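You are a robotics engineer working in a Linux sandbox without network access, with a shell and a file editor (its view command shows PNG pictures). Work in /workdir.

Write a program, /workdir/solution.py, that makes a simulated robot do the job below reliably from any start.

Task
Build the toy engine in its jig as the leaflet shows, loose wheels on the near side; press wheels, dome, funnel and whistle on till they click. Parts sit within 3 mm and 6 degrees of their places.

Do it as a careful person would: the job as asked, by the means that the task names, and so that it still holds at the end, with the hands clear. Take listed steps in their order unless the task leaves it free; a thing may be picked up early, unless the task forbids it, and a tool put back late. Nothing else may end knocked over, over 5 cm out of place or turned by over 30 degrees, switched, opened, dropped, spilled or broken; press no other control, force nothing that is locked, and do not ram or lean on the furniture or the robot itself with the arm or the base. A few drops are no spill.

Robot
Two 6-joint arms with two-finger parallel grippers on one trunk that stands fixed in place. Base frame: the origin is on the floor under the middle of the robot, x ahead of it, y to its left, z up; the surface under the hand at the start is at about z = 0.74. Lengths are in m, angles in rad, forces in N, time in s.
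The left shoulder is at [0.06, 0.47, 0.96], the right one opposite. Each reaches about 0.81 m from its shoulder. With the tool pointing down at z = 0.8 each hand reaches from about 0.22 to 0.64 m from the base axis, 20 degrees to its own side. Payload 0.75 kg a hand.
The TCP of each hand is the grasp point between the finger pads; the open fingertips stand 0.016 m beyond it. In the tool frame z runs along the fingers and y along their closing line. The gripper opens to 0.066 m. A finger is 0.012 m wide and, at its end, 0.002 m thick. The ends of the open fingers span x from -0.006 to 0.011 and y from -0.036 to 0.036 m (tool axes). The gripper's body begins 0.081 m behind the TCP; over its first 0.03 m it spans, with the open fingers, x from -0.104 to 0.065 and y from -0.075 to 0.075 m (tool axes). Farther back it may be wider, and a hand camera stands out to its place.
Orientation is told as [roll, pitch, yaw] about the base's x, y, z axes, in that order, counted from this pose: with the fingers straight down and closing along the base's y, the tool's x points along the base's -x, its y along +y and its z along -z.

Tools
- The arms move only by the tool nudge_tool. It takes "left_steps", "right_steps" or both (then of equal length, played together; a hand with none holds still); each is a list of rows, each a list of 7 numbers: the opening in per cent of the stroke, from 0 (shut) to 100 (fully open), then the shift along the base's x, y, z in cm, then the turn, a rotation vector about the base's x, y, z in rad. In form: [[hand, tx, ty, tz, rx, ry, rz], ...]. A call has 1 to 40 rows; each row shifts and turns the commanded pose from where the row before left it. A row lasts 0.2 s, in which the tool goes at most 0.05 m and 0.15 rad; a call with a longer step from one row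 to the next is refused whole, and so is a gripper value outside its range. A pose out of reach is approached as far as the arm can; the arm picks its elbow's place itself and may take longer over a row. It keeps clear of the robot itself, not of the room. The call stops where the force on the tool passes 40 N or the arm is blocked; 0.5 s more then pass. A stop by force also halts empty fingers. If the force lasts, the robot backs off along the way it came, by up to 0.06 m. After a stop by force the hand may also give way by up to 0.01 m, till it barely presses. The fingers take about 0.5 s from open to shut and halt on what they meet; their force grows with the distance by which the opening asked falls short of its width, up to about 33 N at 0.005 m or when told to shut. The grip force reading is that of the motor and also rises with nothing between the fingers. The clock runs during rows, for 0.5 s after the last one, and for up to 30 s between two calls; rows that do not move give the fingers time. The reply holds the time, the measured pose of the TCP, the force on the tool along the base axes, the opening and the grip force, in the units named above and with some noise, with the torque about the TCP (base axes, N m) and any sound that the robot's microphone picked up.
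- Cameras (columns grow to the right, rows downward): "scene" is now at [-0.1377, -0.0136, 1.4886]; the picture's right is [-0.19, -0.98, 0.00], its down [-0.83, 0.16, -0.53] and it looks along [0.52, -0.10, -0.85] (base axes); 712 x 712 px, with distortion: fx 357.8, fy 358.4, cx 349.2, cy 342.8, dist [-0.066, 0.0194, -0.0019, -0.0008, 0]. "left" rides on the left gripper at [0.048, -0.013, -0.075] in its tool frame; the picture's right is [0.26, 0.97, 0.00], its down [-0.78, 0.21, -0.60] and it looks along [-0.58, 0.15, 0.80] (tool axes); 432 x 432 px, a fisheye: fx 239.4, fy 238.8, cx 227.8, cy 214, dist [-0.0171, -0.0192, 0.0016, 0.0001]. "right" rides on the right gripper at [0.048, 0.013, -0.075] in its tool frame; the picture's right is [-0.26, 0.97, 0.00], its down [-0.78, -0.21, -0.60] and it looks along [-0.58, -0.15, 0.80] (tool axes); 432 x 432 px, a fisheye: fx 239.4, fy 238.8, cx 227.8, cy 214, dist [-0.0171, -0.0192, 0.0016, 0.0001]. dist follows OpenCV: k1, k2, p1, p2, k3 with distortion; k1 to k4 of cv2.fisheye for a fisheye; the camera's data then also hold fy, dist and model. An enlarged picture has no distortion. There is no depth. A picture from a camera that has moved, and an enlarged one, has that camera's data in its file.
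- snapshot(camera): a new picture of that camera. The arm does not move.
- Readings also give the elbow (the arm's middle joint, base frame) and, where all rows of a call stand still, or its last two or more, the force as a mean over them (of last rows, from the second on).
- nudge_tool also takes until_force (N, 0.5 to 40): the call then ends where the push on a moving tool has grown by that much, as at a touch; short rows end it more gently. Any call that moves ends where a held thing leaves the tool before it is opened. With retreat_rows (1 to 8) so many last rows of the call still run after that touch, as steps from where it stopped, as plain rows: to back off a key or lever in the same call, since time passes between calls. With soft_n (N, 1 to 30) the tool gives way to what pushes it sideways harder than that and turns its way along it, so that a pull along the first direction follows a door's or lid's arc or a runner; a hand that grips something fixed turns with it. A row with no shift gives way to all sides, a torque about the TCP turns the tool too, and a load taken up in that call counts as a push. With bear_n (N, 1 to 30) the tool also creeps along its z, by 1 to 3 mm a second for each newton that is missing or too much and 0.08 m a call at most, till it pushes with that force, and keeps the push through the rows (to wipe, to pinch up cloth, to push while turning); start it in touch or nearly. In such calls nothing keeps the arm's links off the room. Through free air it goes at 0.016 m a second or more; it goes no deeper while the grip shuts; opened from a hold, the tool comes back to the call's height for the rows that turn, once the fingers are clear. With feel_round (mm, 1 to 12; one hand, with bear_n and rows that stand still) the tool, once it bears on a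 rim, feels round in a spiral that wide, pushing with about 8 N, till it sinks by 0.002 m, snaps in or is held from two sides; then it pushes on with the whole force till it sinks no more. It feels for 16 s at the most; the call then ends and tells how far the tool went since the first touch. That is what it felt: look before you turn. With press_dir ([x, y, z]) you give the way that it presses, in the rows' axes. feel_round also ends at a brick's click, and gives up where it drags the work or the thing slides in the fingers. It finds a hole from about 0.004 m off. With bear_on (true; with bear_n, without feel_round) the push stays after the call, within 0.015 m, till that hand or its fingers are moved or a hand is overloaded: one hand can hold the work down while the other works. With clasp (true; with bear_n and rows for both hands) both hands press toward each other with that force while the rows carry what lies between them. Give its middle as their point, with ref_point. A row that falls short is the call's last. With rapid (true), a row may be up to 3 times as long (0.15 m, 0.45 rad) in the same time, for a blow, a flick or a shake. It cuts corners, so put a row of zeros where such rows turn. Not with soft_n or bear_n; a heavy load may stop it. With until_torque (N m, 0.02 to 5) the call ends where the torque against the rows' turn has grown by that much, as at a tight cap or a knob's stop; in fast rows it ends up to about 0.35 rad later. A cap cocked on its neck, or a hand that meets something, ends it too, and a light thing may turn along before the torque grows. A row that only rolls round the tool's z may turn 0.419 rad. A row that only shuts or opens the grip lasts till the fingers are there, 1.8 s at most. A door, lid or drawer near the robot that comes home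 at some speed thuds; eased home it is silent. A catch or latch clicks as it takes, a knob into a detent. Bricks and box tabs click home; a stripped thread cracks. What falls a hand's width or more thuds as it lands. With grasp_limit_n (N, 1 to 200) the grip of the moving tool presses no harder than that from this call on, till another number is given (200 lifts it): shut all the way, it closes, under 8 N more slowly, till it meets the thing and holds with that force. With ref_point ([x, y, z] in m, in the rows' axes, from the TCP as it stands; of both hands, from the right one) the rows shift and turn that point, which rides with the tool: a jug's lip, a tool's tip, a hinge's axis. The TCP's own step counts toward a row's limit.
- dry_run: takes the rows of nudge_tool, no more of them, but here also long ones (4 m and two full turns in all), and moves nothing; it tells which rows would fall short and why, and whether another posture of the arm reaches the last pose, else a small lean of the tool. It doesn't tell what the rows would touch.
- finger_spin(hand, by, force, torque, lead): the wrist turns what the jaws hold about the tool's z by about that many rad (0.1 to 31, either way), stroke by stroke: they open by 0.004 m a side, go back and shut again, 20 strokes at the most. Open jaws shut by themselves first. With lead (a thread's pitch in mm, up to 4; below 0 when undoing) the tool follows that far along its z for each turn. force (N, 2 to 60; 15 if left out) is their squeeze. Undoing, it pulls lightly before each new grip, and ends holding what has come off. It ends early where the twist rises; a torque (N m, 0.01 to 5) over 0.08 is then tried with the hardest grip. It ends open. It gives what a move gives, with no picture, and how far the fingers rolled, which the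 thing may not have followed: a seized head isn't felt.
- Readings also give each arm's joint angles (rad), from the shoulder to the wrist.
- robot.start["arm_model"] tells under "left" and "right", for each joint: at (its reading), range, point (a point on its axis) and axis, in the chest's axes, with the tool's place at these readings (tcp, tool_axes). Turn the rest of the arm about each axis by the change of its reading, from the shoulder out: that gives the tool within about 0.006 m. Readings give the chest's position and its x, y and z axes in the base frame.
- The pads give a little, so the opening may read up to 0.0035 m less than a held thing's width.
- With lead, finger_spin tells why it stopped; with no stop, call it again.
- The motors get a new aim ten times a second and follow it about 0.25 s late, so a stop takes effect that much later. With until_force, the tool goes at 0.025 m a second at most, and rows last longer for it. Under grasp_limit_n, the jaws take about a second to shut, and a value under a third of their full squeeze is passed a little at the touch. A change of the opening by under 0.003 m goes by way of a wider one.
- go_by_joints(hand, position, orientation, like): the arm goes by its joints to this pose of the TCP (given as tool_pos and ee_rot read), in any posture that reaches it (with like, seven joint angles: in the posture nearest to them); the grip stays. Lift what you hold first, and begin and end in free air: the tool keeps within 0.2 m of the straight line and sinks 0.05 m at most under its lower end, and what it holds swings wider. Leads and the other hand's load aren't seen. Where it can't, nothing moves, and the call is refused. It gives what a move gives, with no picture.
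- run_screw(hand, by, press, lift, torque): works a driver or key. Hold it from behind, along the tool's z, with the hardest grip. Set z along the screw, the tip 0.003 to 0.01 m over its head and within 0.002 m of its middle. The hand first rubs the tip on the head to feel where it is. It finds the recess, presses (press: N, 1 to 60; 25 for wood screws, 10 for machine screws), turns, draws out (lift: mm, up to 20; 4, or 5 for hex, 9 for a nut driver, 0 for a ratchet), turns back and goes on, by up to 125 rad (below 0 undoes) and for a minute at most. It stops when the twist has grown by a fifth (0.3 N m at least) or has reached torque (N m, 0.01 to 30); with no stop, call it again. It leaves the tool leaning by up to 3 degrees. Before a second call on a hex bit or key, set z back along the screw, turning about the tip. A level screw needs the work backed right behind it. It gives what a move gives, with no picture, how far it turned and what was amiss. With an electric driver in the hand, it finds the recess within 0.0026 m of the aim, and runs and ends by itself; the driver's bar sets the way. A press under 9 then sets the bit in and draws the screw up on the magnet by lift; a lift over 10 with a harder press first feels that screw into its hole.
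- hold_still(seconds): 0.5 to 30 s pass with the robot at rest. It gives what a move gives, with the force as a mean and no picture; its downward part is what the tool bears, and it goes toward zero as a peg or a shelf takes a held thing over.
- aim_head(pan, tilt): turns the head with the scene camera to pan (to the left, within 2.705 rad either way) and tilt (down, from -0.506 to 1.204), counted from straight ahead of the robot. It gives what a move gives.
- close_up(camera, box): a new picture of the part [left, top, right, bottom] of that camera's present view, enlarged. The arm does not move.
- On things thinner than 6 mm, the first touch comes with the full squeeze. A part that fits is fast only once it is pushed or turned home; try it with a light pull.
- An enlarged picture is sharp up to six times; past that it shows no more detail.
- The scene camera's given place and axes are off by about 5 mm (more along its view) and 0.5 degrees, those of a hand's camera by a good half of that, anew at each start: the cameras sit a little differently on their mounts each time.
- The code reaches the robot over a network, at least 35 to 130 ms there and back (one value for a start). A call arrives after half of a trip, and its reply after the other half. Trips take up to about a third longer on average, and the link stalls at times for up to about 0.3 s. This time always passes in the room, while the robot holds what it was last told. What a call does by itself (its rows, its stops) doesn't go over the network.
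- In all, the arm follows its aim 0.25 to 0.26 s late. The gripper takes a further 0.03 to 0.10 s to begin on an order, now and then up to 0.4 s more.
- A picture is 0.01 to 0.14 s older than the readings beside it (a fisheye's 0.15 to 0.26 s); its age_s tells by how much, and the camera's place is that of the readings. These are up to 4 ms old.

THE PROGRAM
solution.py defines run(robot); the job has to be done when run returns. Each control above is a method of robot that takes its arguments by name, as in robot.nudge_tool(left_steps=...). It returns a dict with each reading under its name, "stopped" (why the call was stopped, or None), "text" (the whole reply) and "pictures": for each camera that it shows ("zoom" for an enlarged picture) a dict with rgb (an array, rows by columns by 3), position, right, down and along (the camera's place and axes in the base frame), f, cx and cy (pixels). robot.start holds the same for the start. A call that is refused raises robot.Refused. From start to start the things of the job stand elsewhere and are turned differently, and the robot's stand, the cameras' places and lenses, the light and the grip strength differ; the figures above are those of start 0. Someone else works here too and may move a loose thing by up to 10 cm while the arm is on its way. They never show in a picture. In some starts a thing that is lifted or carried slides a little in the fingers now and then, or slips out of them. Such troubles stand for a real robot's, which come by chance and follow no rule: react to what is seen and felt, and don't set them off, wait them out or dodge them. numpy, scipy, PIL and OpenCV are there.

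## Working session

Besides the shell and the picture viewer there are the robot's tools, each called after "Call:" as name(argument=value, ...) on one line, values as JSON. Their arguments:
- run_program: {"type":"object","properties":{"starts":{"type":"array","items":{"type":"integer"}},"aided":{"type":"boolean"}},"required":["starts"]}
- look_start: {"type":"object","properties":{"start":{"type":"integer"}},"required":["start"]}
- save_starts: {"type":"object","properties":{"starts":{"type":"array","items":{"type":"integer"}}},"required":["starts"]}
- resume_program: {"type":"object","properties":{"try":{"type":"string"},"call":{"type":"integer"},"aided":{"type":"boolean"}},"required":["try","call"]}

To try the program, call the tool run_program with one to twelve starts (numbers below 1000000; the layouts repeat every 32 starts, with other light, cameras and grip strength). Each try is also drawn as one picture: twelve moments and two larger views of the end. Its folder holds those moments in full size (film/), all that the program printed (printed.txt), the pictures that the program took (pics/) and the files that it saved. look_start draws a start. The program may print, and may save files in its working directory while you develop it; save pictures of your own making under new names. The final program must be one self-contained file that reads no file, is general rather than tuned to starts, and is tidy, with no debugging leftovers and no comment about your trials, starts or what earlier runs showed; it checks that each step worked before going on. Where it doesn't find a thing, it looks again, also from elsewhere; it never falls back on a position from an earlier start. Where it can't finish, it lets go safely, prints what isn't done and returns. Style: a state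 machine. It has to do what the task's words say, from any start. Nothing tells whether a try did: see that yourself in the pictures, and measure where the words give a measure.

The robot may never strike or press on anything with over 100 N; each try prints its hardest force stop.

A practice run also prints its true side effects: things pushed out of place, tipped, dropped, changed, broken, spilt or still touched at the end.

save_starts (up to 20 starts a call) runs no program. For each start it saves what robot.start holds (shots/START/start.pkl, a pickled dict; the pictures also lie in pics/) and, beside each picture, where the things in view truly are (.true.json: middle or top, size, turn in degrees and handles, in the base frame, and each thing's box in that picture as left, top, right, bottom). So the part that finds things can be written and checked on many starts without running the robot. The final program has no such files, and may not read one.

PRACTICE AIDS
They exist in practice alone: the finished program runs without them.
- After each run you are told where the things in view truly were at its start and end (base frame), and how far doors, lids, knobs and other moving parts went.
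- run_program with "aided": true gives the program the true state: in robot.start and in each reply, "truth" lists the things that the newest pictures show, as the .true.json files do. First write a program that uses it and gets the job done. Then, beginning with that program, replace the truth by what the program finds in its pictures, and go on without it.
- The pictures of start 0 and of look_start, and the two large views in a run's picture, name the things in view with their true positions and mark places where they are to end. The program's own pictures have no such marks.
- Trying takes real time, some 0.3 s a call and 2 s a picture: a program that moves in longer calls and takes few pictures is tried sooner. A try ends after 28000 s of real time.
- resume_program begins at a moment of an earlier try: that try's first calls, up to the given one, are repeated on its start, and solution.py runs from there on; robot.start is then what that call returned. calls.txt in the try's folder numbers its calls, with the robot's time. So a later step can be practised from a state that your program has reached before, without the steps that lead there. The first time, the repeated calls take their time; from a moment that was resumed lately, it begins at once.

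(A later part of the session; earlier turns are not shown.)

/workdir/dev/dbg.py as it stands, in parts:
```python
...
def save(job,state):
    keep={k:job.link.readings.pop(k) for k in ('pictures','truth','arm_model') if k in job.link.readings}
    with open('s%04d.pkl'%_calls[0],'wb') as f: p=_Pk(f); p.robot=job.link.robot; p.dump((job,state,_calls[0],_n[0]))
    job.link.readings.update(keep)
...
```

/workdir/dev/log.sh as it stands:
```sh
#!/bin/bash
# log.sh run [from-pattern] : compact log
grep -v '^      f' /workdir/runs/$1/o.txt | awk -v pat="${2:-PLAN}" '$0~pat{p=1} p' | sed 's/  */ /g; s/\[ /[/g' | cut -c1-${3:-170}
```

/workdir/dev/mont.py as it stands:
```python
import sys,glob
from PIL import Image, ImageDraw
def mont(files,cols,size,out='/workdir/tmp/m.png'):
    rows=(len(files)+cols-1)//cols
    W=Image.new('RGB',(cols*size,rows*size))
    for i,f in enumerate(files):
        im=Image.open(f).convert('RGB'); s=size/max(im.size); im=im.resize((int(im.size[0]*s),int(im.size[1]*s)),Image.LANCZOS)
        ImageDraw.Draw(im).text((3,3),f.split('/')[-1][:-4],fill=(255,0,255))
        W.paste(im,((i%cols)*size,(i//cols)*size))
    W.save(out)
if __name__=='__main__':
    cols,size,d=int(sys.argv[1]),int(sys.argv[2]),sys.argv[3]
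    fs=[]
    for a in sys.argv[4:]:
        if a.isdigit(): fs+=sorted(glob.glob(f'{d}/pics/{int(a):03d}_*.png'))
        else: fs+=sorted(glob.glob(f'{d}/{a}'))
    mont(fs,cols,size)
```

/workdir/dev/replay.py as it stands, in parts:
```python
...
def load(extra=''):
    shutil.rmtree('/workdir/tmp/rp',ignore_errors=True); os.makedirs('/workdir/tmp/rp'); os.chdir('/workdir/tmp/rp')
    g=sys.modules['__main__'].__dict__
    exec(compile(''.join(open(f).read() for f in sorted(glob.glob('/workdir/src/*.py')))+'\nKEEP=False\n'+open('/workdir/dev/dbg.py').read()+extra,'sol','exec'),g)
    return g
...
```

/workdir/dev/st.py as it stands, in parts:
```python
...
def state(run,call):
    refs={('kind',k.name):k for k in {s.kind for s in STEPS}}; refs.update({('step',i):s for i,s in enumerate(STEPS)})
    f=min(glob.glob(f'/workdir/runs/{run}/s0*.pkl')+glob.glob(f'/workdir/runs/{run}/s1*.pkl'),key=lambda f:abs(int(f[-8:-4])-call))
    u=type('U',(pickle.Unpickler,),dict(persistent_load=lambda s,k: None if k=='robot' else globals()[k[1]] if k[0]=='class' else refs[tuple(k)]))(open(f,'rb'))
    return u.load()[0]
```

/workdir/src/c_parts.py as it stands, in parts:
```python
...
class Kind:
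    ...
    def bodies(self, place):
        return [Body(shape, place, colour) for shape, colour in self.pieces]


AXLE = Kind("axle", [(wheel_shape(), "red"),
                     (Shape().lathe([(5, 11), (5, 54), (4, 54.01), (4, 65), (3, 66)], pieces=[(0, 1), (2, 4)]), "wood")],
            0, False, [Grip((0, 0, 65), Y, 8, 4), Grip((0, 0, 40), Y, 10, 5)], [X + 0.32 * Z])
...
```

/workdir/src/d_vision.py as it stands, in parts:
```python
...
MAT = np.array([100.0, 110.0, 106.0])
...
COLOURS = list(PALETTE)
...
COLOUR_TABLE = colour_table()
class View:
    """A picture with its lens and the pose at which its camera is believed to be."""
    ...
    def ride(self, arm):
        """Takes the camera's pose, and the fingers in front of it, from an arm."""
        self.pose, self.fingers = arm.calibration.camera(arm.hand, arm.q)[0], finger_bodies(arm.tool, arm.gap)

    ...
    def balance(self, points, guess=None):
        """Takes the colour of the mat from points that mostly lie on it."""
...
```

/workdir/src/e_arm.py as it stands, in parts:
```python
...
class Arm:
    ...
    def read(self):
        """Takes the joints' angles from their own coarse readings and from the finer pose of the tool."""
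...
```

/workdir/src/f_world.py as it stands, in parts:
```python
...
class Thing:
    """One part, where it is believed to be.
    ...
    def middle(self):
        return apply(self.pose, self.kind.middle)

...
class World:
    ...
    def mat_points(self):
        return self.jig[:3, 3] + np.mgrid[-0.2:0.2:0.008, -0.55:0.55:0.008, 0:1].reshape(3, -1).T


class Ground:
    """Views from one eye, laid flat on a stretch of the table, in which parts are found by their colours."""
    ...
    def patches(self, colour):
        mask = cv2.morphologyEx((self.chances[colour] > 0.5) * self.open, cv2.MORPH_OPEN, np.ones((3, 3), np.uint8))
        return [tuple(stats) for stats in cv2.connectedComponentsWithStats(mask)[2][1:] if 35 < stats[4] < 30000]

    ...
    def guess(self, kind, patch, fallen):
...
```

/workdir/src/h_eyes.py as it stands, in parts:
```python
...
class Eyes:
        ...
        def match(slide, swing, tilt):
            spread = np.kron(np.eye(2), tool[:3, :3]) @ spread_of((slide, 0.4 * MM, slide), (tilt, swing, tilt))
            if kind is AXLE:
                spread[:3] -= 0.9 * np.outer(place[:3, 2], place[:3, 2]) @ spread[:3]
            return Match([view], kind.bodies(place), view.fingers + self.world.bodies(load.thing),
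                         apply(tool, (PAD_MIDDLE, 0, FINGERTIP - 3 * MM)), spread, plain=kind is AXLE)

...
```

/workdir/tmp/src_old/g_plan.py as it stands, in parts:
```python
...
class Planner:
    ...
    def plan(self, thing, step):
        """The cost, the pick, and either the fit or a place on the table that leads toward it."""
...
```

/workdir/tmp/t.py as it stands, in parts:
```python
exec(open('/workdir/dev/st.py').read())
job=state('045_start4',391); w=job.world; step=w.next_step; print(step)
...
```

View /workdir/tmp/m.png

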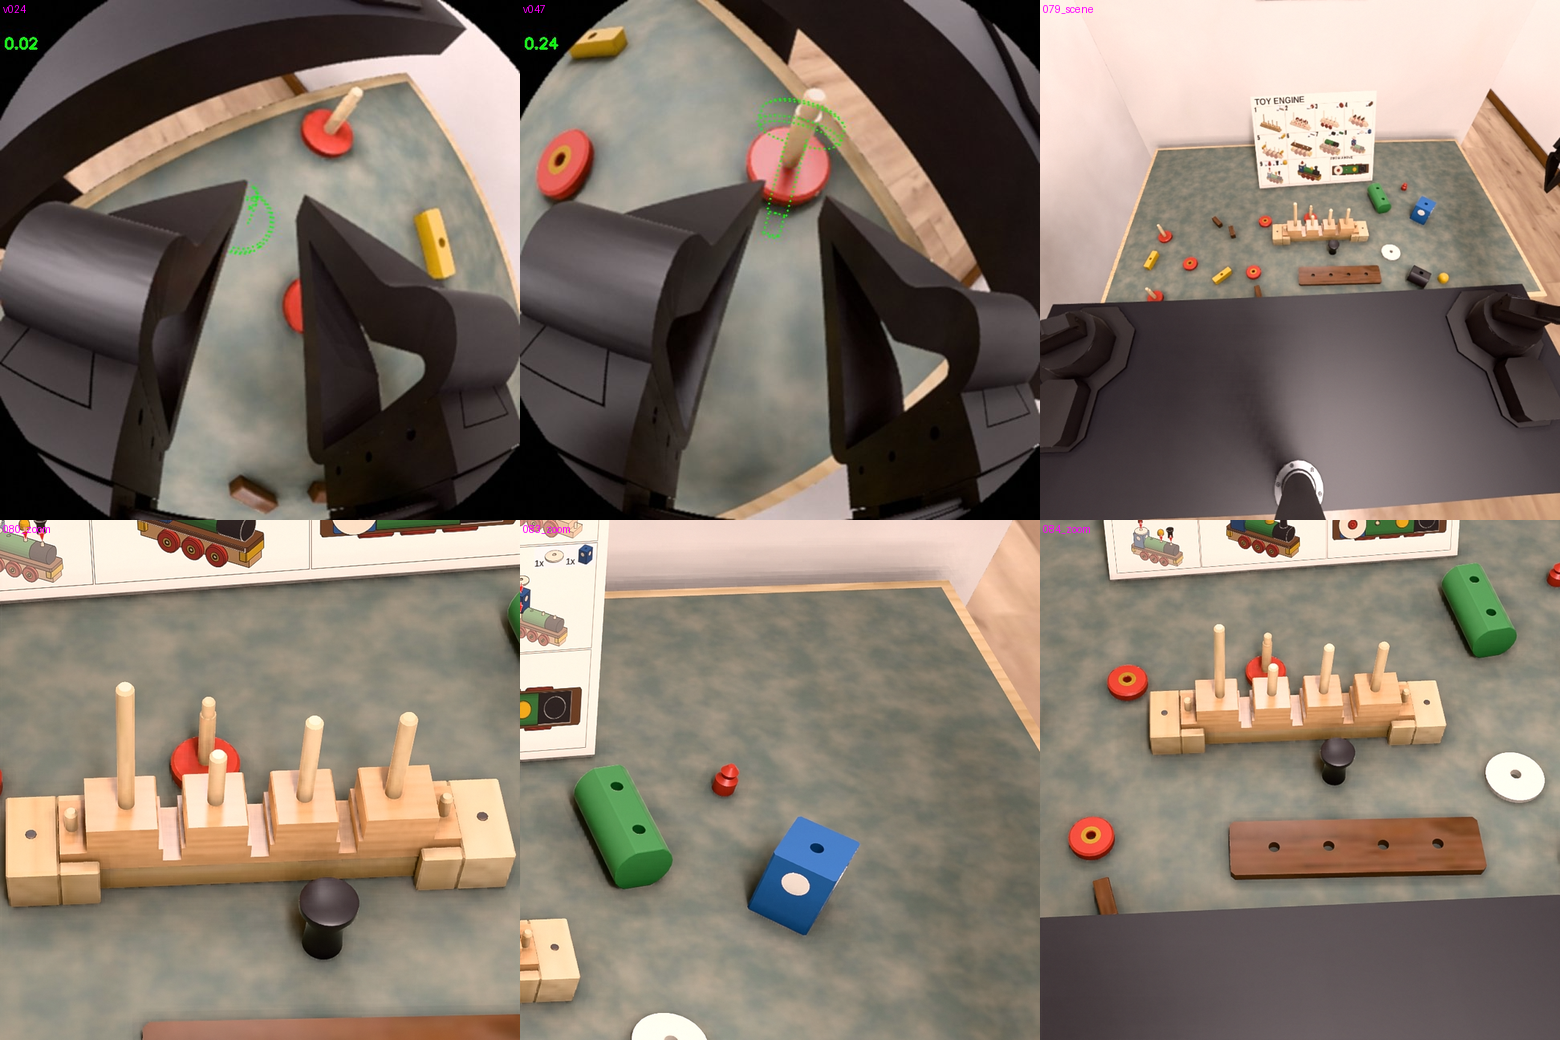

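```bash
cd /workdir; cat dev/st.py; cat dev/lib.py | head -40; cat dev/rev.py | head -30; ls runs/047_start9/pics | grep png | sed -n 45,75p | tr '\n' ' '
```

```text
"""loads a saved job state offline: exec this, then job=state('045_start4',391)"""
exec(open('/workdir/dev/lib.py').read())
def mm(v): return np.round(np.asarray(v)*1e3,1)
def state(run,call):
    refs={('kind',k.name):k for k in {s.kind for s in STEPS}}; refs.update({('step',i):s for i,s in enumerate(STEPS)})
    f=min(glob.glob(f'/workdir/runs/{run}/s0*.pkl')+glob.glob(f'/workdir/runs/{run}/s1*.pkl'),key=lambda f:abs(int(f[-8:-4])-call))
    u=type('U',(pickle.Unpickler,),dict(persistent_load=lambda s,k: None if k=='robot' else globals()[k[1]] if k[0]=='class' else refs[tuple(k)]))(open(f,'rb'))
    return u.load()[0]
import os; os.environ['OMP_NUM_THREADS']='1'; os.environ['OPENBLAS_NUM_THREADS']='1'
import glob,json,pickle,time,sys
from PIL import Image
for _f in sorted(glob.glob('/workdir/src/*.py')): exec(compile(open(_f).read(),_f,'exec'))
np.set_printoptions(precision=2,suppress=True,linewidth=170)
def load(run,n):
    f=glob.glob(f'/workdir/runs/{run}/pics/{n:03d}_*.png' if isinstance(n,int) else f'/workdir/runs/{run}/pics/{n}.png')[0]
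    p=json.load(open(f[:-4]+'.json')); p['rgb']=np.array(Image.open(f).convert('RGB')); return p
def names_of(run): return [f.split('/')[-1][:-4] for f in sorted(glob.glob(f'/workdir/runs/{run}/pics/*.png'))]
def tile(ims,cols,out='/workdir/tmp/m.png'):
    while len(ims)%cols: ims=ims+[ims[0]*0]
    Image.fromarray(np.vstack([np.hstack(ims[i:i+cols]) for i in range(0,len(ims),cols)])).save(out)
def dots(im,uv,col,s=1,r=12):
    for u,w in uv: cv2.circle(im,(int(((u+.5)*s-.5)*16),int(((w+.5)*s-.5)*16)),r,col,-1,cv2.LINE_AA,4)
KINDS=list(dict.fromkeys(s.kind for s in STEPS))
def kind_of(name): return next((k for k in KINDS[::-1] if name.endswith(k.name)),None)
def truth(st):
    d={}
    for f in sorted(glob.glob(f'/workdir/shots/{st}/pics/*.true.json')):
        for t in json.load(open(f))['things']: d[t['name'],tuple(t['centre'])]=t
    return list(d.values())
def overlay(v,rgb,bodies,s=1,hiders=(),im=None,col=(0,255,0)):
    if im is None: im=cv2.resize(rgb,None,fx=s,fy=s,interpolation=cv2.INTER_CUBIC)
    o=Outline(v,bodies,list(hiders),np.eye(4),spacing=4/s); dots(im,v.project(o.points),col,s,11); return im
def hand_views(run,ns):
    out=[]
    for n in ns:
        d=pickle.load(open(f'/workdir/runs/{run}/v{n:03d}.pkl','rb')); v=View(d['picture']); v.pose=d['pose']; v.mat=d['mat']; v.rgb=np.asarray(d['picture']['rgb'])
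        w=World(d['jig']); w.leaflet=d['leaflet']
        for nm,p,f in d['things']: t=Thing(kind_of(nm),p); t.fitted=f; w.things.append(t)
        v.fingers=finger_bodies(d['tool'],d['gap']); v.world=w; v.tool=d['tool']; v.gap=d['gap']; v.n=n; out.append(v)
    return out
def register(v,s=.004,a=.02):
    m=Match([v],v.world.engine(),v.fingers+v.world.loose(),v.eye,spread_of(s,a)); v.pose=inv(m.motion)@v.pose; v.fingers=finger_bodies(inv(m.motion)@v.tool,v.gap); return m.score
def mm(v): return np.round(np.asarray(v)*1e3,1)
exec(open('/workdir/dev/lib.py').read())
M=[]; _mi=Match.__init__
def _m(s,*a,**k): _mi(s,*a,**k); M.append('%.2f/%d'%(s.score,s.count)+'(%.1f)'%np.abs(s.amounts).max())
Match.__init__=_m
for run,call,placed in (('042_start15',225,3),('042_start15',560,6),('042_start5',469,6),('042_start13',143,2),('042_start13',489,6),('042_start9',227,3),('042_start4',103,1),('042_start7',492,7),('042_start7',531,9)):
    w=World(); w.jig=pickle.load(open(f'/workdir/runs/{run}/world.pkl','rb'))[0]
    ns=names_of(run); sc=[i for i,n in enumerate(ns) if n.endswith('scene') and i+6<len(ns) and ns[i+6].endswith('zoom') and ns[i+1].endswith('zoom') and ns[i+3].endswith('zoom')]
    i=min(sc,key=lambda i:abs(int(ns[i][:-6])-call*1.07)); whole=View(load(run,ns[i])); whole.balance(w.mat_points()); p=load(run,ns[i+4]); v=View(p); v.balance(w.mat_points(),whole.mat)
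    w.things=[Thing(s.kind,w.jig@s.place,s) for s in STEPS[:placed]]; e=Eyes(None,w); out=[]; e.enlarged=lambda *a: v; p0=v.pose; M.clear(); e.engine_view(whole); out.append("jig "+M[0]+str((1e3*(apply(p0@inv(v.pose),w.jig[:3,3]+Z*.04)-w.jig[:3,3]-Z*.04)).round(1)))
    for t in w.unsecured():
        if t.kind is AXLE and w.in_line(WHEEL,t.step): continue
        M.clear(); r=e.sight_seated(v,t); out.append(t.kind.name[0]+'%+d'%(t.step.y/MM)+' '+'+'.join(M)+('' if r else ' NO'))
        if not r: w.things.remove(t)
    print(run[4:],'; '.join(out))
152_right.png 153_zoom.png 157_right.png 158_zoom.png 189_right.png 193_left.png 196_scene.png 197_zoom.png 198_zoom.png 199_zoom.png 200_zoom.png 201_zoom.png 202_zoom.png 203_zoom.png 206_left.png 209_scene.png 210_zoom.png 211_zoom.png 212_zoom.png 213_zoom.png 214_zoom.png 215_zoom.png 216_zoom.png 219_left.png 
```

```bash
cd /workdir; cat > tmp/s1.py <<'E'
exec(open('/workdir/dev/st.py').read())
for call,pic in ((61,77),(168,193)):
    job=state('047_start9',call); arm=job.arms[0]; w=job.world; th=job.plan.thing
    p=load('047_start9',pic); v=View(p); v.ride(arm); v.balance(w.mat_points(),job.eyes.mats.get('left'))
    print('mat',v.mat,'eye',v.eye)
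    known=v.fingers+w.bodies(th)
    g=Ground([v],th.middle[:2]-.14,th.middle[:2]+.14,known)
    print(g.open.sum(),g.patches('red'))
    for pa in g.patches('red'):
        b=g.guess(AXLE,pa,not th.upright); t=Thing(AXLE,b[2]); m=g.match(t,known); print(b[:2],t.middle,m.score)
    Image.fromarray(np.dstack([g.chances['red']*255,g.open*120,g.chances['wood']*255]).astype(np.uint8)).resize((500,500),0).save(f'tmp/g{call}.png')
E
python3 tmp/s1.py; python3 dev/mont.py 2 500 tmp g61.png g168.png
```

```text
mat [139.34 138.42 127.57] eye [0.3  0.24 0.94]
8812 [(np.int32(147), np.int32(73), np.int32(26), np.int32(8), np.int32(173))]
(160.72735595703125, np.float64(0.27569014743916165)) [0.22 0.38 0.77] 0.9363943337063547
mat [154.61 154.36 145.32] eye [0.28 0.42 0.89]
8416 []
```

View /workdir/tmp/m.png

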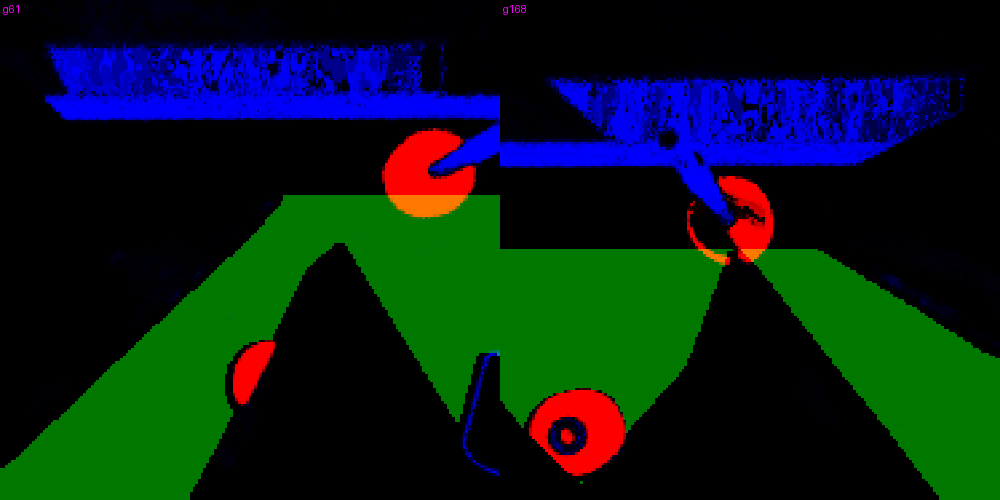

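```bash
cd /workdir; python3 - <<'E'
exec(open('/workdir/dev/lib.py').read())
p=load('047_start9',193); im=p['rgb'].astype(float)
mat=np.array([154.6,154.4,145.3])
for u,v in ((200,140),(205,150),(215,155),(240,150),(235,135),(200,125)): c=im[v,u]*MAT/mat; l=np.sqrt(c*11).round().clip(0,63).astype(int); print(c,dict(zip(COLOURS,COLOUR_TABLE[:,(l[0]*64+l[1])*64+l[2]].round(2).tolist())))
E
dev/log.sh 047_start5 'PLAN.*keeper at' 200| grep -v -E ' T | AX ' | head -60
```

```text
[154.59 117.55 120.37] {'mat': 0.0, 'wood': 0.0, 'walnut': 1.0, 'red': 0.0, 'yellow': 0.0, 'green': 0.0, 'blue': 0.0, 'white': 0.0, 'black': 0.0}
[149.42 111.14 113.81] {'mat': 0.0, 'wood': 0.009999999776482582, 'walnut': 0.9700000286102295, 'red': 0.029999999329447746, 'yellow': 0.0, 'green': 0.0, 'blue': 0.0, 'white': 0.0, 'black': 0.0}
[135.19  66.26  62.74] {'mat': 0.0, 'wood': 0.0, 'walnut': 0.0, 'red': 1.0, 'yellow': 0.0, 'green': 0.0, 'blue': 0.0, 'white': 0.0, 'black': 0.0}
[152.65 107.58 109.43] {'mat': 0.0, 'wood': 0.0, 'walnut': 0.1599999964237213, 'red': 0.8399999737739563, 'yellow': 0.0, 'green': 0.0, 'blue': 0.0, 'white': 0.0, 'black': 0.0}
[148.77 108.29 111.62] {'mat': 0.0, 'wood': 0.0, 'walnut': 1.0, 'red': 0.0, 'yellow': 0.0, 'green': 0.0, 'blue': 0.0, 'white': 0.0, 'black': 0.0}
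[155.24 117.55 120.37] {'mat': 0.0, 'wood': 0.0, 'walnut': 1.0, 'red': 0.0, 'yellow': 0.0, 'green': 0.0, 'blue': 0.0, 'white': 0.0, 'black': 0.0}
 613 PLAN s446 [the keeper at +52 mm] keeper at [241. 176.] left lean 12>12 w 39.6 cost 0.2+1.1 FIT 3s
 613 PICK call 446 real 645
 631 locate keeper v91 0.94/49 True [-0. 0.3 2. 0. 0. 19.8]
 634 locate keeper v92 0.92/58 True [-0.1 0.3 -0.1 0. 0. -7.3]
 635 settle n 0 [0.3 -0.7 0.2 -1.7 -0. -4.3]
 636 settle n 1 [0.5 -0.9 0.1 -1.5 -1. 0.1]
 638 gap 0.0 -> 38.8
 639 FIT call 457 real 678
 653 engine v93 0.78/268 [0.5 0. 0.8]
 653 held v93 0.78 0.78 0.79 n 53 True [0. 0. 0. 0. 0. 0.] gap 38.8
 656 engine v94 0.84/284 [0.2 -0. 1. ]
 656 held v94 0.76 0.75 0.75 n 47 True [0. 0. 0. 0. 0. 0.] gap 38.8
 657 adv True n 1 end 21.5 miss [1.2 -0.4 -20.1 -1.7 -2.9 5.7] lag [-1.4 0.1 -1.8]
 659 settle n 3 [0.2 0.3 2.1 2.5 1.4 -7.5]
 663 adv False n 4 end 14.0 miss [-0.6 0.2 -17.9 4.3 0.2 4.4] lag [-1.3 -1.2 4.1]
 666 engine v95 0.82/297 [0.3 -0.1 1.2]
 666 held v95 0.76 0.74 0.72 n 50 True [0. 0. 0. 0. 0. 0.] gap 38.8
 666 settle n 0 [-0.1 -0.2 0.6 -4.4 4.5 7.6]
 670 adv False n 5 end 14.0 miss [-0.6 1.3 -17.5 4.1 5.5 5.2] lag [0.7 -3. 4.6]
 673 engine v96 0.81/299 [0.3 -0.1 0.9]
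 673 held v96 0.76 0.75 0.77 n 47 True [0. 0. 0. 0. 0. 0.] gap 38.8
 676 settle n 2 [-0.3 -0.3 -0.9 -1.8 -2.9 -6. ]
 680 adv False n 5 end 14.0 miss [-0.9 -0.2 -17.5 0.6 0.6 -3.5] lag [-1.6 0.7 3.8]
 683 engine v97 0.82/294 [0.4 -0.1 0.8]
 683 held v97 0.79 0.74 0.73 n 46 True [0. 0. 0. 0. 0. 0.] gap 38.8
 685 settle n 2 [0.1 0.4 -0.2 5.6 -0.1 2.6]
 689 adv False n 5 end 14.0 miss [-0.6 -0.6 -16.8 -1.2 2.3 -1.6] lag [-1. 0.9 3.2]
 692 engine v98 0.83/294 [0.3 0.1 0.6]
 692 held v98 0.72 0.74 0.75 n 44 True [0. 0. 0. 0. 0. 0.] gap 38.8
 695 settle n 3 [0.5 -0.7 -1.2 1.6 1.4 -5.6]
 700 adv False n 6 end 14.0 miss [-0.4 0.6 -16.5 4.3 5.1 7.9] lag [-0.8 0.2 4.2]
 703 engine v99 0.81/290 [0.5 -0. 0.4]
 703 held v99 0.68 0.74 0.77 n 44 True [0. 0. 0. 0. 0. 0.] gap 38.8
 706 settle n 3 [-0.3 -1. -1.6 -4.5 -0.3 -4.6]
 711 adv False n 6 end 14.0 miss [-1.4 -0.1 -16.6 -0.3 5.8 -1.8] lag [1.1 1.6 4.5]
 712 TROUBLE the keeper at +52 mm does not go in
 712 RECOVER call 530 real 756
 721 held v100 1.00 n 52 True [-2.7 0.4 0.8 -4.6 -67.7 1.3] gap 38.8
 725 adv True n 3 end -1.5 miss [-0.2 -0.1 1.2 -0.1 -3.9 1. ] lag [-0.4 0.8 -0.9]
 728 gap 61.6 -> 61.9
 730 locate keeper v101 1.00/55 True [1.2 -1. -2.1 0. 0. 31.9]
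 730 SURVEY call 543 real 770
 735 review: unsecured []
 735 survey missing [] fallen []
 735 PLAN s552 [the keeper at +52 mm] keeper at [586. 486.] left lean 12>12 w 39.6 cost 0.1+1.1 FIT 2s
 735 PICK call 552 real 786
 747 locate keeper v110 0.99/49 True [0.1 0. -0. 0. 0. 3.8]
 750 locate keeper v111 0.99/58 True [0.2 -0.3 -0.5 0. 0. 4.8]
 751 settle n 0 [0.9 -0.1 1.3 -0.2 -1.3 -5. ]
 752 settle n 1 [0.4 0.1 -0. -0.1 -1. -4.9]
 753 gap 0.0 -> 39.0
 754 FIT call 562 real 797
 764 engine v112 0.77/275 [0.5 -0.1 0.7]
 764 held v112 0.77 0.74 0.76 n 57 True [0. 0. 0. 0. 0. 0.] gap 39.0
 766 engine v113 0.80/281 [0.3 -0.1 0.7]
 766 held v113 0.77 0.79 0.78 n 47 True [0. 0. 0. 0. 0. 0.] gap 39.0
 769 adv True n 2 end 21.5 miss [0.4 0.5 -21. 2.8 2. 2. ] lag [-0.6 -1.4 2.2]
 769 settle n 0 [0.4 0.5 0. 2.8 2. 2. ]
 772 adv False n 4 end 14.0 miss [0.1 0.2 -17.4 1.6 1.7 -0.8] lag [-1. -1.1 6.6]
 775 engine v114 0.82/285 [0.4 -0. 0.7]
```

```bash
cd /workdir; dev/log.sh 047_start5 'v114' 200| grep -v -E ' T | AX |settle' | tail -42;  python3 dev/mont.py 3 600 runs/047_start5 v092.jpg v094.jpg v099.jpg v100.jpg v113.jpg v12[6-9].jpg v13?.jpg
```

```text
 807 held v117 0.72 0.74 0.75 n 46 True [0. 0. 0. 0. 0. 0.] gap 39.0
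 808 adv True n 1 end 21.5 miss [0.1 0.6 -21.4 2.5 1.5 -3.8] lag [0.8 -1.1 -0.5]
 813 adv False n 5 end 14.0 miss [-0.1 -0.3 -16.5 0.3 1.2 -0.7] lag [-0. -0.4 5.1]
 816 engine v118 0.82/291 [0.3 -0.3 0.2]
 816 held v118 0.66 0.68 0.74 n 44 True [0. 0. 0. 0. 0. 0.] gap 39.0
 823 adv False n 5 end 14.0 miss [-1.5 0.7 -15.9 2.4 10.7 -3.7] lag [0.4 0.4 3.4]
 824 TROUBLE the keeper at +52 mm does not go in
 824 RECOVER call 636 real 868
 833 held v119 1.00 n 53 True [-3.2 0.5 0.7 -6.3 -70.2 1.4] gap 39.0
 838 adv True n 4 end -1.5 miss [-0.1 -0.1 1.7 0.2 -5.5 0.7] lag [-0.8 -0.4 -0.5]
 842 gap 61.6 -> 62.3
 844 locate keeper v120 1.00/54 True [0.6 -0.4 -1.9 0. 0. -11.2]
 844 SURVEY call 650 real 883
 848 review: unsecured []
 848 survey missing [] fallen []
 848 PLAN s659 [the keeper at +52 mm] keeper at [585. 487.] left lean 12>12 w 39.6 cost 0.1+1.1 FIT 2s
 848 PICK call 659 real 897
 859 locate keeper v129 1.00/48 True [0.1 -0.2 0. 0. 0. 2. ]
 862 locate keeper v130 0.99/60 True [0.3 0.4 -1. 0. 0. 4.9]
 866 gap 0.0 -> 39.0
 868 FIT call 670 real 907
 877 engine v131 0.77/283 [0.6 -0.1 0.4]
 877 held v131 0.77 0.78 0.77 n 52 True [0. 0. 0. 0. 0. 0.] gap 39.0
 880 engine v132 0.82/277 [0.3 -0.3 0.6]
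 880 held v132 0.77 0.75 0.70 n 48 True [0. 0. 0. 0. 0. 0.] gap 39.0
 881 adv True n 1 end 21.5 miss [0.6 -0.1 -21.7 -1.7 -3.2 -1.9] lag [-0.4 -0. 0. ]
 888 adv False n 5 end 14.0 miss [0.9 1. -17.1 0.1 -2.6 1.2] lag [-1.1 -1.9 5. ]
 891 engine v133 0.82/300 [0.3 -0.1 0.3]
 891 held v133 0.78 0.75 0.74 n 48 True [0. 0. 0. 0. 0. 0.] gap 39.0
 895 adv True n 3 end 14.0 miss [0.3 -0.4 -14.3 2.5 -0.8 1.6] lag [-1. 0.9 -4.8]
 896 adv True n 2 end 9.5 miss [-1.4 -0.4 -9.6 5.3 3.9 0.6] lag [0.5 1.1 -2.8]
 900 gap 61.6 -> 62.0
 901 INSPECT call 698 real 935
 901 TRUE the keeper at +52 mm [(array([6., -12., -0.]), 0, 90.0)]
 902 engine v134 0.76/307 [0.3 0.4 0.6]
 902 locate keeper v134 0.95/33 True [1. -0.6 3.7 0. 0. 0. ]
 902 PRESS call 700 real 937
 915 engine v135 0.94/185 [0.7 -0.4 -0.4]
 922 adv False n 6 end -4.0 miss [-1.4 2.6 -0.5 9. 10.4 9.9] lag [1.3 -1.7 6.6]
 922 poke the keeper at +52 mm left 37 0.5
 925 HALT
 925 END calls 714 views 135 real 951 cpu 82
```

View /workdir/tmp/m.png

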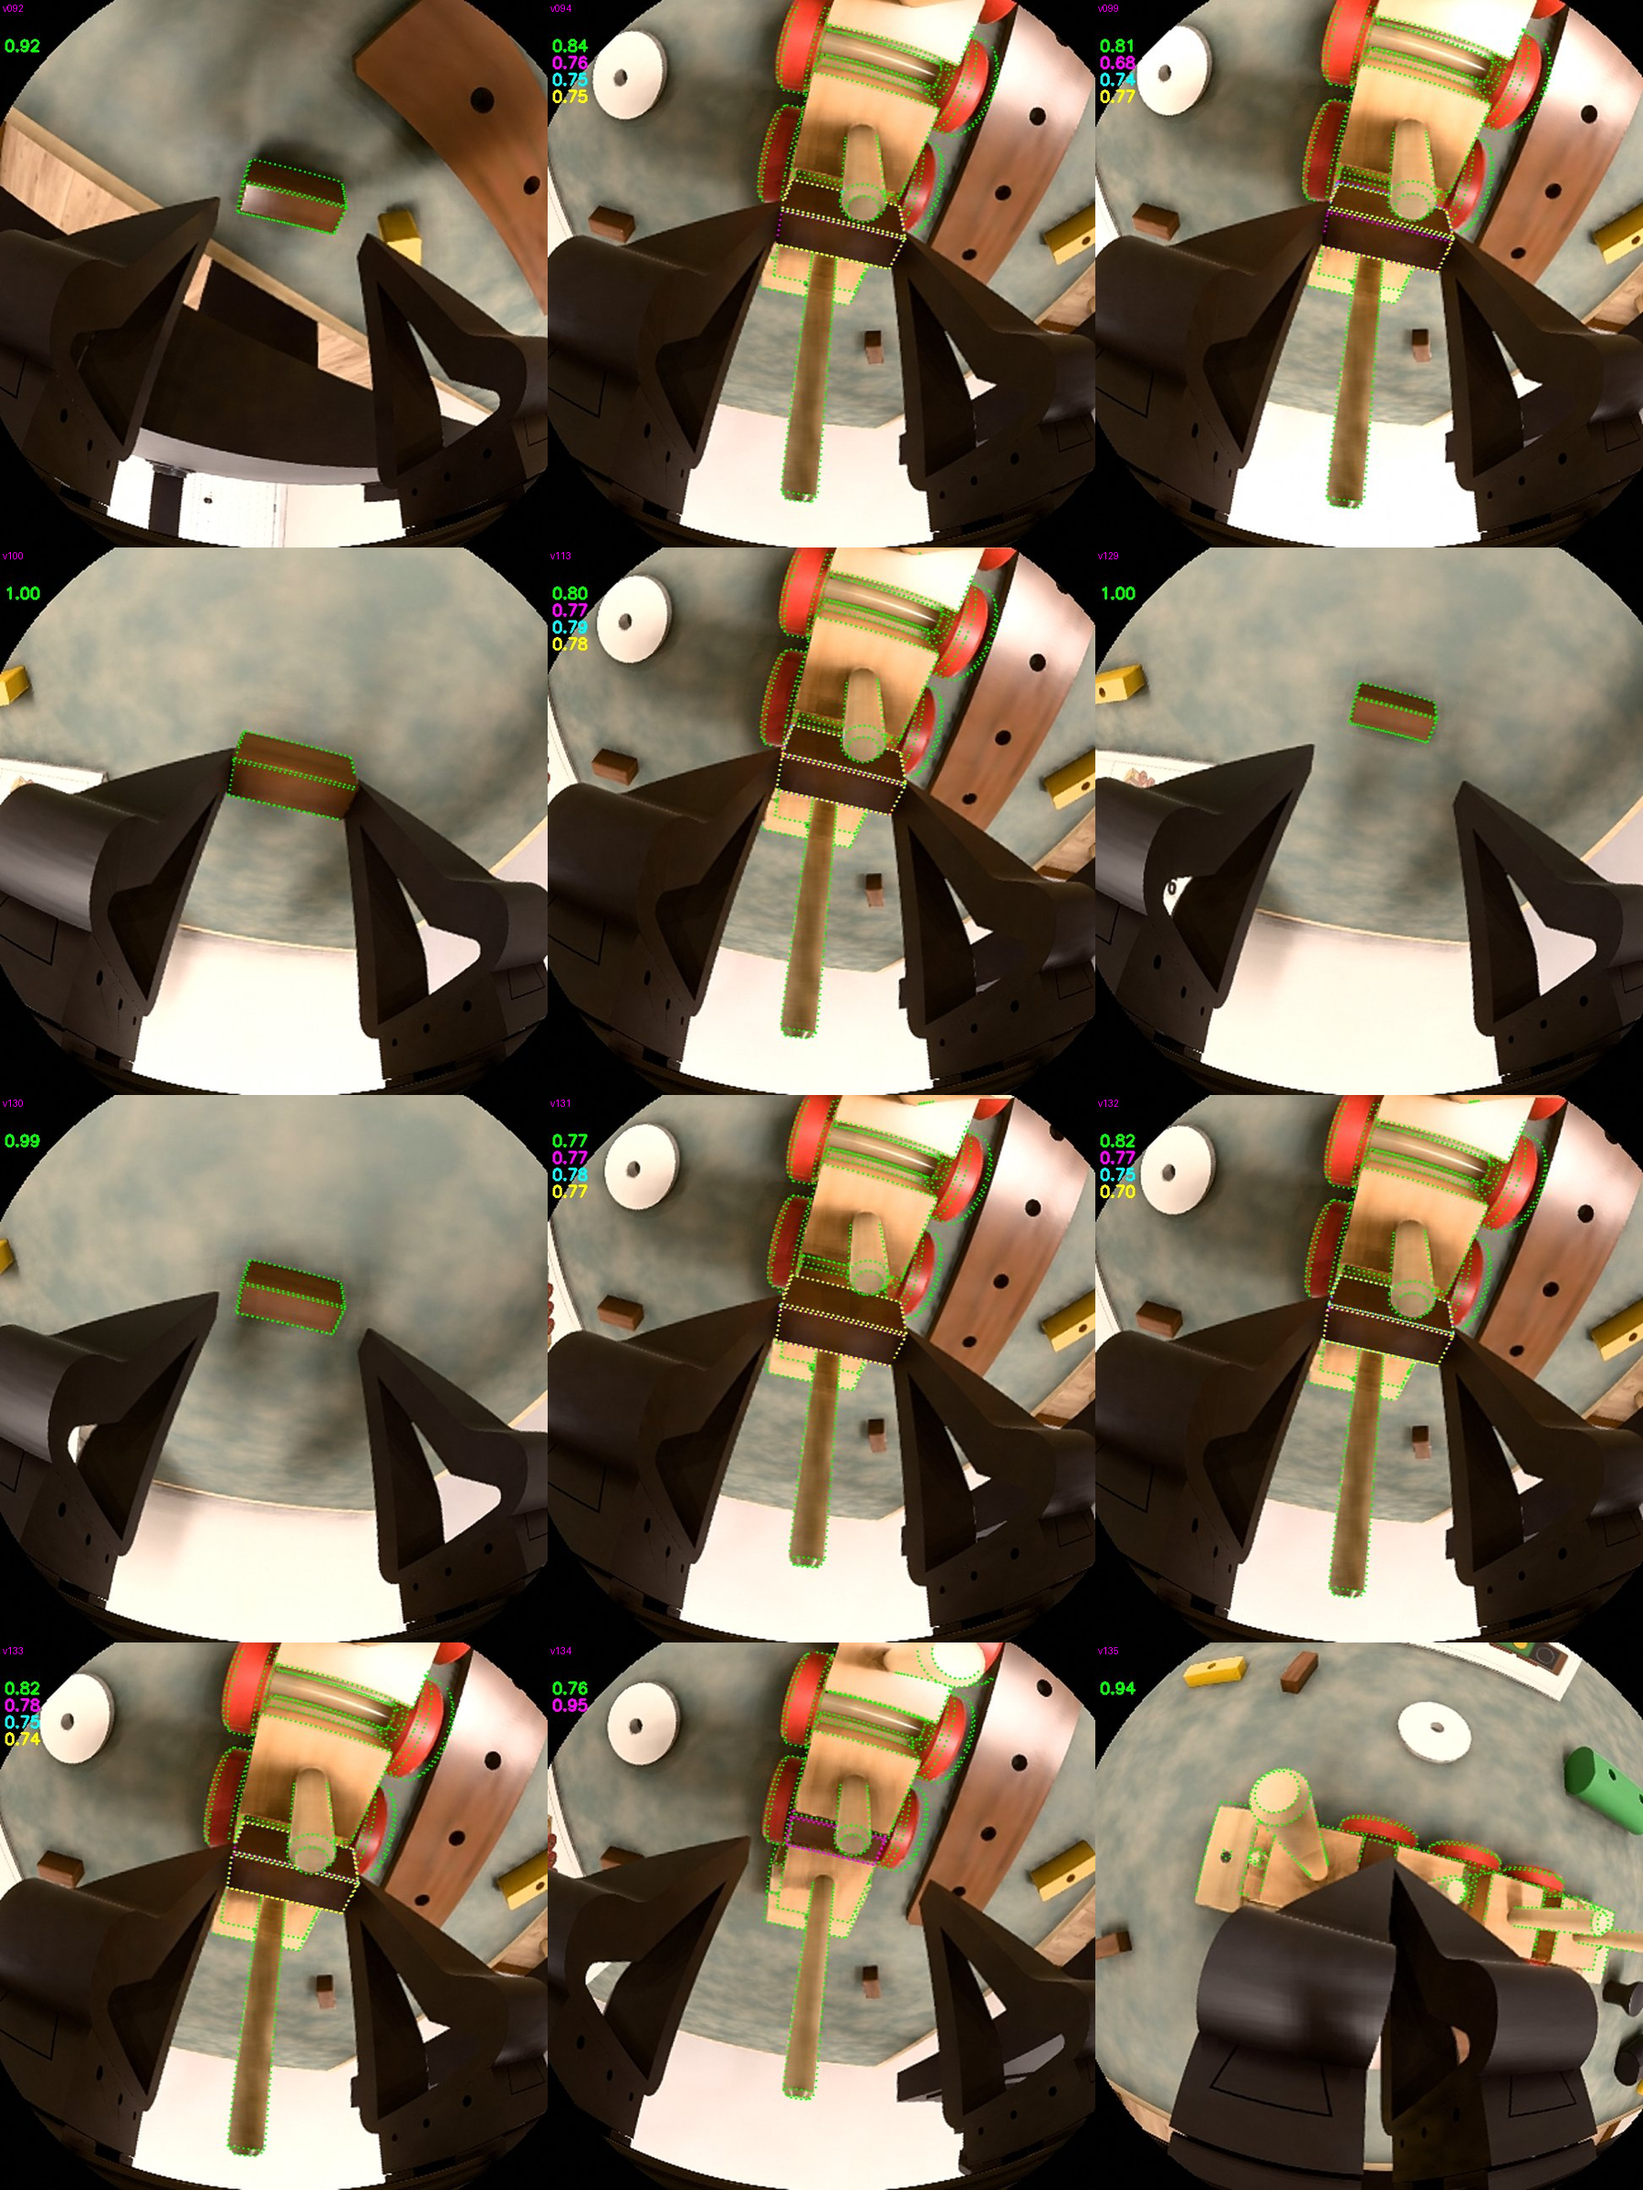

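```bash
cd /workdir; dev/log.sh 047_start11 'PLAN.*keeper at' 200| grep -v -E ' T | AX |settle|engine v' | sed -n '1,12p;18,70p'
```

```text
 590 PLAN s434 [the keeper at +52 mm] keeper at [575. 376.] left lean 12>12 w 39.6 cost 0.1+1.2 FIT 3s
 590 PICK call 434 real 637
 600 locate keeper v91 0.99/49 True [-1.5 -0.5 0.3 0. 0. -4.3]
 603 locate keeper v92 0.99/59 True [0.1 -0.2 -0.9 0. 0. 9.8]
 607 gap 0.0 -> 38.9
 609 FIT call 445 real 654
 618 held v93 0.62 0.66 0.65 n 59 True [0. 0. 0. 0. 0. 0.] gap 38.9
 620 held v94 0.66 0.69 0.72 n 49 True [0. 0. 0. 0. 0. 0.] gap 38.9
 621 adv True n 1 end 21.5 miss [-0.7 -1.4 -20.7 1. -1.7 0.5] lag [1.5 2.1 -0.9]
 626 adv False n 4 end 14.0 miss [-0. 0.8 -18. 4.5 4.2 -1.6] lag [1.5 0.9 4.4]
 629 held v95 0.61 0.66 0.68 n 53 True [0. 0. 0. 0. 0. 0.] gap 38.9
 631 adv True n 1 end 21.5 miss [-0.7 -1.1 -19.1 -1.5 -2.3 -3.4] lag [1.3 1.8 -2.1]
 657 held v98 0.62 0.66 0.67 n 49 True [0. 0. 0. 0. 0. 0.] gap 39.0
 664 adv False n 5 end 14.0 miss [-0.4 1.1 -17.9 1.7 14.8 -1.4] lag [0.8 1.2 3.8]
 667 held v99 0.63 0.62 0.64 n 54 True [0. 0. 0. 0. 0. 0.] gap 39.2
 674 adv False n 5 end 14.0 miss [-1.2 -1.3 -17.5 -6.7 3.6 -1.9] lag [0. 3.7 3.1]
 675 TROUBLE the keeper at +52 mm does not go in
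 675 RECOVER call 517 real 770
 684 held v100 1.00 n 54 True [-2.5 0.3 1. -3.2 -19.4 2.3] gap 39.2
 690 adv False n 6 end -1.5 miss [-0.4 -0.3 1.1 -0.5 5.6 -0. ] lag [-1. 1.4 2.5]
 694 gap 61.6 -> 62.0
 696 locate keeper v101 0.99/59 True [1.2 -0.6 -0.2 0. 0. -0.8]
 696 SURVEY call 533 real 788
 700 review: unsecured []
 700 survey missing [] fallen []
 700 PLAN s542 [the keeper at +52 mm] keeper at [558. 477.] left lean 12>12 w 39.6 cost 0.1+1.2 FIT 2s
 700 PICK call 542 real 804
 711 locate keeper v110 1.00/48 True [-0.5 0.2 0.3 0. 0. 8. ]
 714 locate keeper v111 0.99/60 True [0.4 -0.1 -0.2 0. 0. -5.9]
 719 gap 0.0 -> 38.8
 720 FIT call 554 real 815
 729 held v112 0.70 0.69 0.69 n 59 True [0. 0. 0. 0. 0. 0.] gap 38.8
 732 held v113 0.68 0.63 0.64 n 55 True [0. 0. 0. 0. 0. 0.] gap 38.8
 733 adv True n 1 end 21.5 miss [-0.3 -0.3 -20.6 2.3 -0.9 -4.4] lag [0.9 1.2 -1.6]
 736 adv True n 4 end 14.0 miss [1. 0.6 -13.6 -0.7 1. 1.8] lag [0.1 -0.4 -0.6]
 738 adv True n 2 end 9.5 miss [2.1 0.3 -8.7 -5.3 -2.5 2. ] lag [-1. -0.1 -0.4]
 740 gap 53.9 -> 53.8
 742 INSPECT call 570 real 836
 742 TRUE the keeper at +52 mm [(array([-10., -2., -0.]), 0, -91.0)]
 743 locate keeper v114 0.94/32 False [0. 0. 0. 0. 0. 0.]
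 743 locate keeper v114 0.95/35 False [0. 0. 0. 0. 0. 0.]
 743 TROUBLE the keeper at +52 mm does not show in its place
 743 RECOVER call 572 real 838
 743 SURVEY call 572 real 838
 750 locate keeper v116 0.68/17 True [-1.3 1.1 -1.5 0. 0. 0. ]
 750 review: unsecured ['the keeper at +52 mm']
 750 survey missing [] fallen []
 750 PRESS call 581 real 853
 764 #582 nudge_tool stops so far: 1, the hardest at 40 N | stopped in row 40 (left hand): the force on the tool passed its limit at 40 N (the readings are from after the stop); the commanded pose is 
 764 TROUBLE the left arm was stopped: stopped in row 40 (left hand): the force on the tool passed its limit at 40 N (the readings are from after the stop); the commanded pose is now the measured one
 764 RECOVER call 582 real 863
 764 SURVEY call 582 real 863
 772 #583 nudge_tool stops so far: 1, the hardest at 40 N
 772 locate keeper v124 0.82/39 True [1.1 0.3 1.5 0. 0. 0. ]
 772 review: unsecured ['the keeper at +52 mm']
 772 survey missing [] fallen []
 772 PRESS call 591 real 879
 784 #592 nudge_tool stops so far: 1, the hardest at 40 N
 785 #593 nudge_tool stops so far: 1, the hardest at 40 N
 786 #594 hold_still stops so far: 1, the hardest at 40 N
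 788 #596 nudge_tool stops so far: 1, the hardest at 40 N
 789 #597 nudge_tool stops so far: 1, the hardest at 40 N
 789 #598 nudge_tool stops so far: 1, the hardest at 40 N
 790 #599 nudge_tool stops so far: 1, the hardest at 40 N
 791 #600 nudge_tool stops so far: 1, the hardest at 40 N
```

```bash
cd /workdir; dev/log.sh 047_start15 'PLAN' 150| grep -E 'PLAN|TROUBLE|RELEASE|TRUE|PINCH|review|survey|INSPECT| axle v|locate wheel' | sed -n '1,70p'
```

```text
 143 PLAN s56 [the axle at +52 mm] cab at [564. -44.] right lean 45>45 w 52.0 cost 1.7+1.4 to [283. 174.] 2s
 160 PLAN s60 [the axle at +52 mm] cab at [652. -40.] right lean 55>55 w 52.0 cost 3.5+3.1 to [283. 199.] 1s
 192 PLAN s86 [the axle at +52 mm] axle at [358. 308.] left lean 45>45 w 8.0 cost 1.0+1.2 FIT 2s
 211 locate axle v29 1.00/42 True [-1.3 0.8 0.2 0. 0. 0. ]
 214 locate axle v30 0.99/51 True [0.3 -0.3 1.2 0. 0. 0. ]
 253 RELEASE l 7 [-0.3 0.6 1.7] lag [-3.9 -1.4 -0.2] 78/1/89 - -
 255 INSPECT call 133 real 244
 255 TRUE the axle at +52 mm [(array([-3., 1., 1.]), 88, -95.0)]
 256 axle v35 0.73/108 True tip [-33.8 52.3 34.8] tilt 2.6
 256 PLAN s135 [the axle at +0 mm] axle at [589. 160.] left lean 45>45 w 8.0 cost 1.0+1.2 FIT 1s
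 266 locate axle v36 0.90/44 True [-0.8 -0.2 0.4 0. 0. 0. ]
 269 locate axle v37 0.89/48 True [0.4 0.1 0.7 0. 0. 0. ]
 312 RELEASE l 5 [0. 0.2 1. ] lag [-2.5 -0.7 1.1] 79/1/87 78/1/89 -
 315 INSPECT call 185 real 306
 315 TRUE the axle at +0 mm [(array([-4., 1., 0.]), 89, -91.0)]
 316 axle v42 0.73/117 True tip [-34.6 0.1 34.1] tilt 1.7
 316 PLAN s187 [the axle at -52 mm] axle at [595. 80.] left lean 54>39 w 8.0 cost 1.5+1.0 FIT 1s
 326 locate axle v43 0.96/50 True [-0.6 0.1 0.4 0. 0. 0. ]
 329 locate axle v44 0.95/57 True [0.3 0.3 0.2 0. 0. 0. ]
 396 RELEASE l 5 [0.2 -0.3 1.1] lag [-2.9 -0.1 1. ] 79/2/85 79/1/87 79/0/90
 398 INSPECT call 263 real 393
 398 TRUE the axle at -52 mm [(array([-3., 52., 1.]), 87, -93.0)]
 399 axle v51 0.36/121 False tip [-34. -52. 33.] tilt 0.0
 399 TROUBLE the axle at -52 mm does not show in its place
 407 axle v53 0.90/184 True tip [-34. 0.4 36.2] tilt 4.1
 407 axle v53 0.88/157 True tip [-33.3 51.6 37.1] tilt 5.2
 407 axle v53 0.48/185 False tip [-34. -52. 33.] tilt 0.0
 407 review: unsecured ['the axle at +0 mm', 'the axle at +52 mm']
 407 survey missing [] fallen []
 407 PLAN s274 [the axle at -52 mm] axle at [548. -51.] right lean 45>45 w 8.0 cost 1.0+1.2 FIT 1s
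 422 locate axle v60 0.94/45 True [-0.2 0.9 -0.2 0. 0. 0. ]
 424 locate axle v61 0.98/51 True [-0.1 0.4 0. 0. 0. 0. ]
 462 RELEASE r 5 [-0.5 -0.5 0.9] lag [-1.9 0.4 1.3] 80/2/85 79/1/87 78/1/89
 466 INSPECT call 318 real 485
 466 TRUE the axle at -52 mm [(array([-4., -0., 1.]), 88, -90.0)]
 467 axle v66 0.78/110 True tip [-34.1 -53. 34.7] tilt 2.3
 467 PLAN s320 [the wheel at +0 mm] wheel at [295. 386.] left lean 36>54 w 44.0 cost 0.6+2.1 FIT 1s
 480 locate wheel v67 0.97/58 True [-0.8 0.3 3. 0. 0. 0. ]
 482 locate wheel v68 1.00/72 True [0.1 -0.1 0.3 0. 0. 0. ]
 496 axle v70 0.71/446 True tip [-33. 0.1 35.9] tilt 3.9
 525 INSPECT call 374 real 551
 525 TRUE the wheel at +0 mm [(array([-51., -11., -27.]), 180, -37.0)]
 526 locate wheel v85 0.04/46 False [0. 0. 0. 0. 0. 0.]
 526 TROUBLE the wheel at +0 mm does not show in its place
 535 locate wheel v87 0.14/76 False [0. 0. 0. 0. 0. 0.]
 535 axle v87 0.43/184 False tip [-34. -0. 33.] tilt 0.0
 535 axle v87 0.89/160 True tip [-32.8 51.7 38.2] tilt 6.4
 535 axle v87 0.83/183 True tip [-34.2 -52.5 35.6] tilt 3.3
 535 review: unsecured ['the axle at +52 mm', 'the axle at -52 mm']
 535 survey missing [] fallen []
 535 PLAN s385 [the axle at +0 mm] axle at [548. -0.] right lean 36>54 w 8.0 cost 1.4+1.7 FIT 1s
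 554 locate axle v94 0.88/44 True [-0.4 1.2 -0.8 0. 0. 0. ]
 557 locate axle v95 0.94/54 True [0. -0.3 1. 0. 0. 0. ]
 596 RELEASE r 6 [-0.4 -0.5 1.6] lag [-2.9 0.1 0.4] 80/2/84 78/1/89 79/1/87
 600 INSPECT call 430 real 661
 600 TRUE the axle at +0 mm [(array([-4., -0., 0.]), 88, -82.0)]
 602 axle v100 0.77/97 True tip [-33.4 -0.2 34.7] tilt 2.2
 602 PLAN s432 [the wheel at +0 mm] wheel at [437. 296.] left lean 36>54 w 44.0 cost 0.6+2.1 FIT 1s
 616 locate wheel v101 0.94/56 True [-0.7 0.3 1.7 0. 0. 0. ]
 619 locate wheel v102 1.00/72 True [0.2 -0.2 0.2 0. 0. 0. ]
 634 axle v104 0.75/455 True tip [-33.4 0. 34.3] tilt 2.4
 660 INSPECT call 481 real 736
 660 TRUE the wheel at +0 mm [(array([-5., -0., 0.]), 90, -90.0)]
 661 locate wheel v117 0.99/46 True [-0.9 -0.3 -0.2 0. 0. 0. ]
 661 PLAN s483 [the wheel at +52 mm] wheel at [448. 222.] left lean 36>55 w 44.0 cost 0.6+3.5 FIT 0s
 671 locate wheel v118 1.00/56 True [-0.3 0. 1.9 0. 0. 0. ]
 673 locate wheel v119 1.00/73 True [0. -0.1 0.1 0. 0. 0. ]
 688 axle v121 0.64/285 True tip [-31.3 52.5 38.5] tilt 6.6
 710 INSPECT call 526 real 787
 710 TRUE the wheel at +52 mm [(array([-3., -1., -1.]), 90, 90.0)]
```

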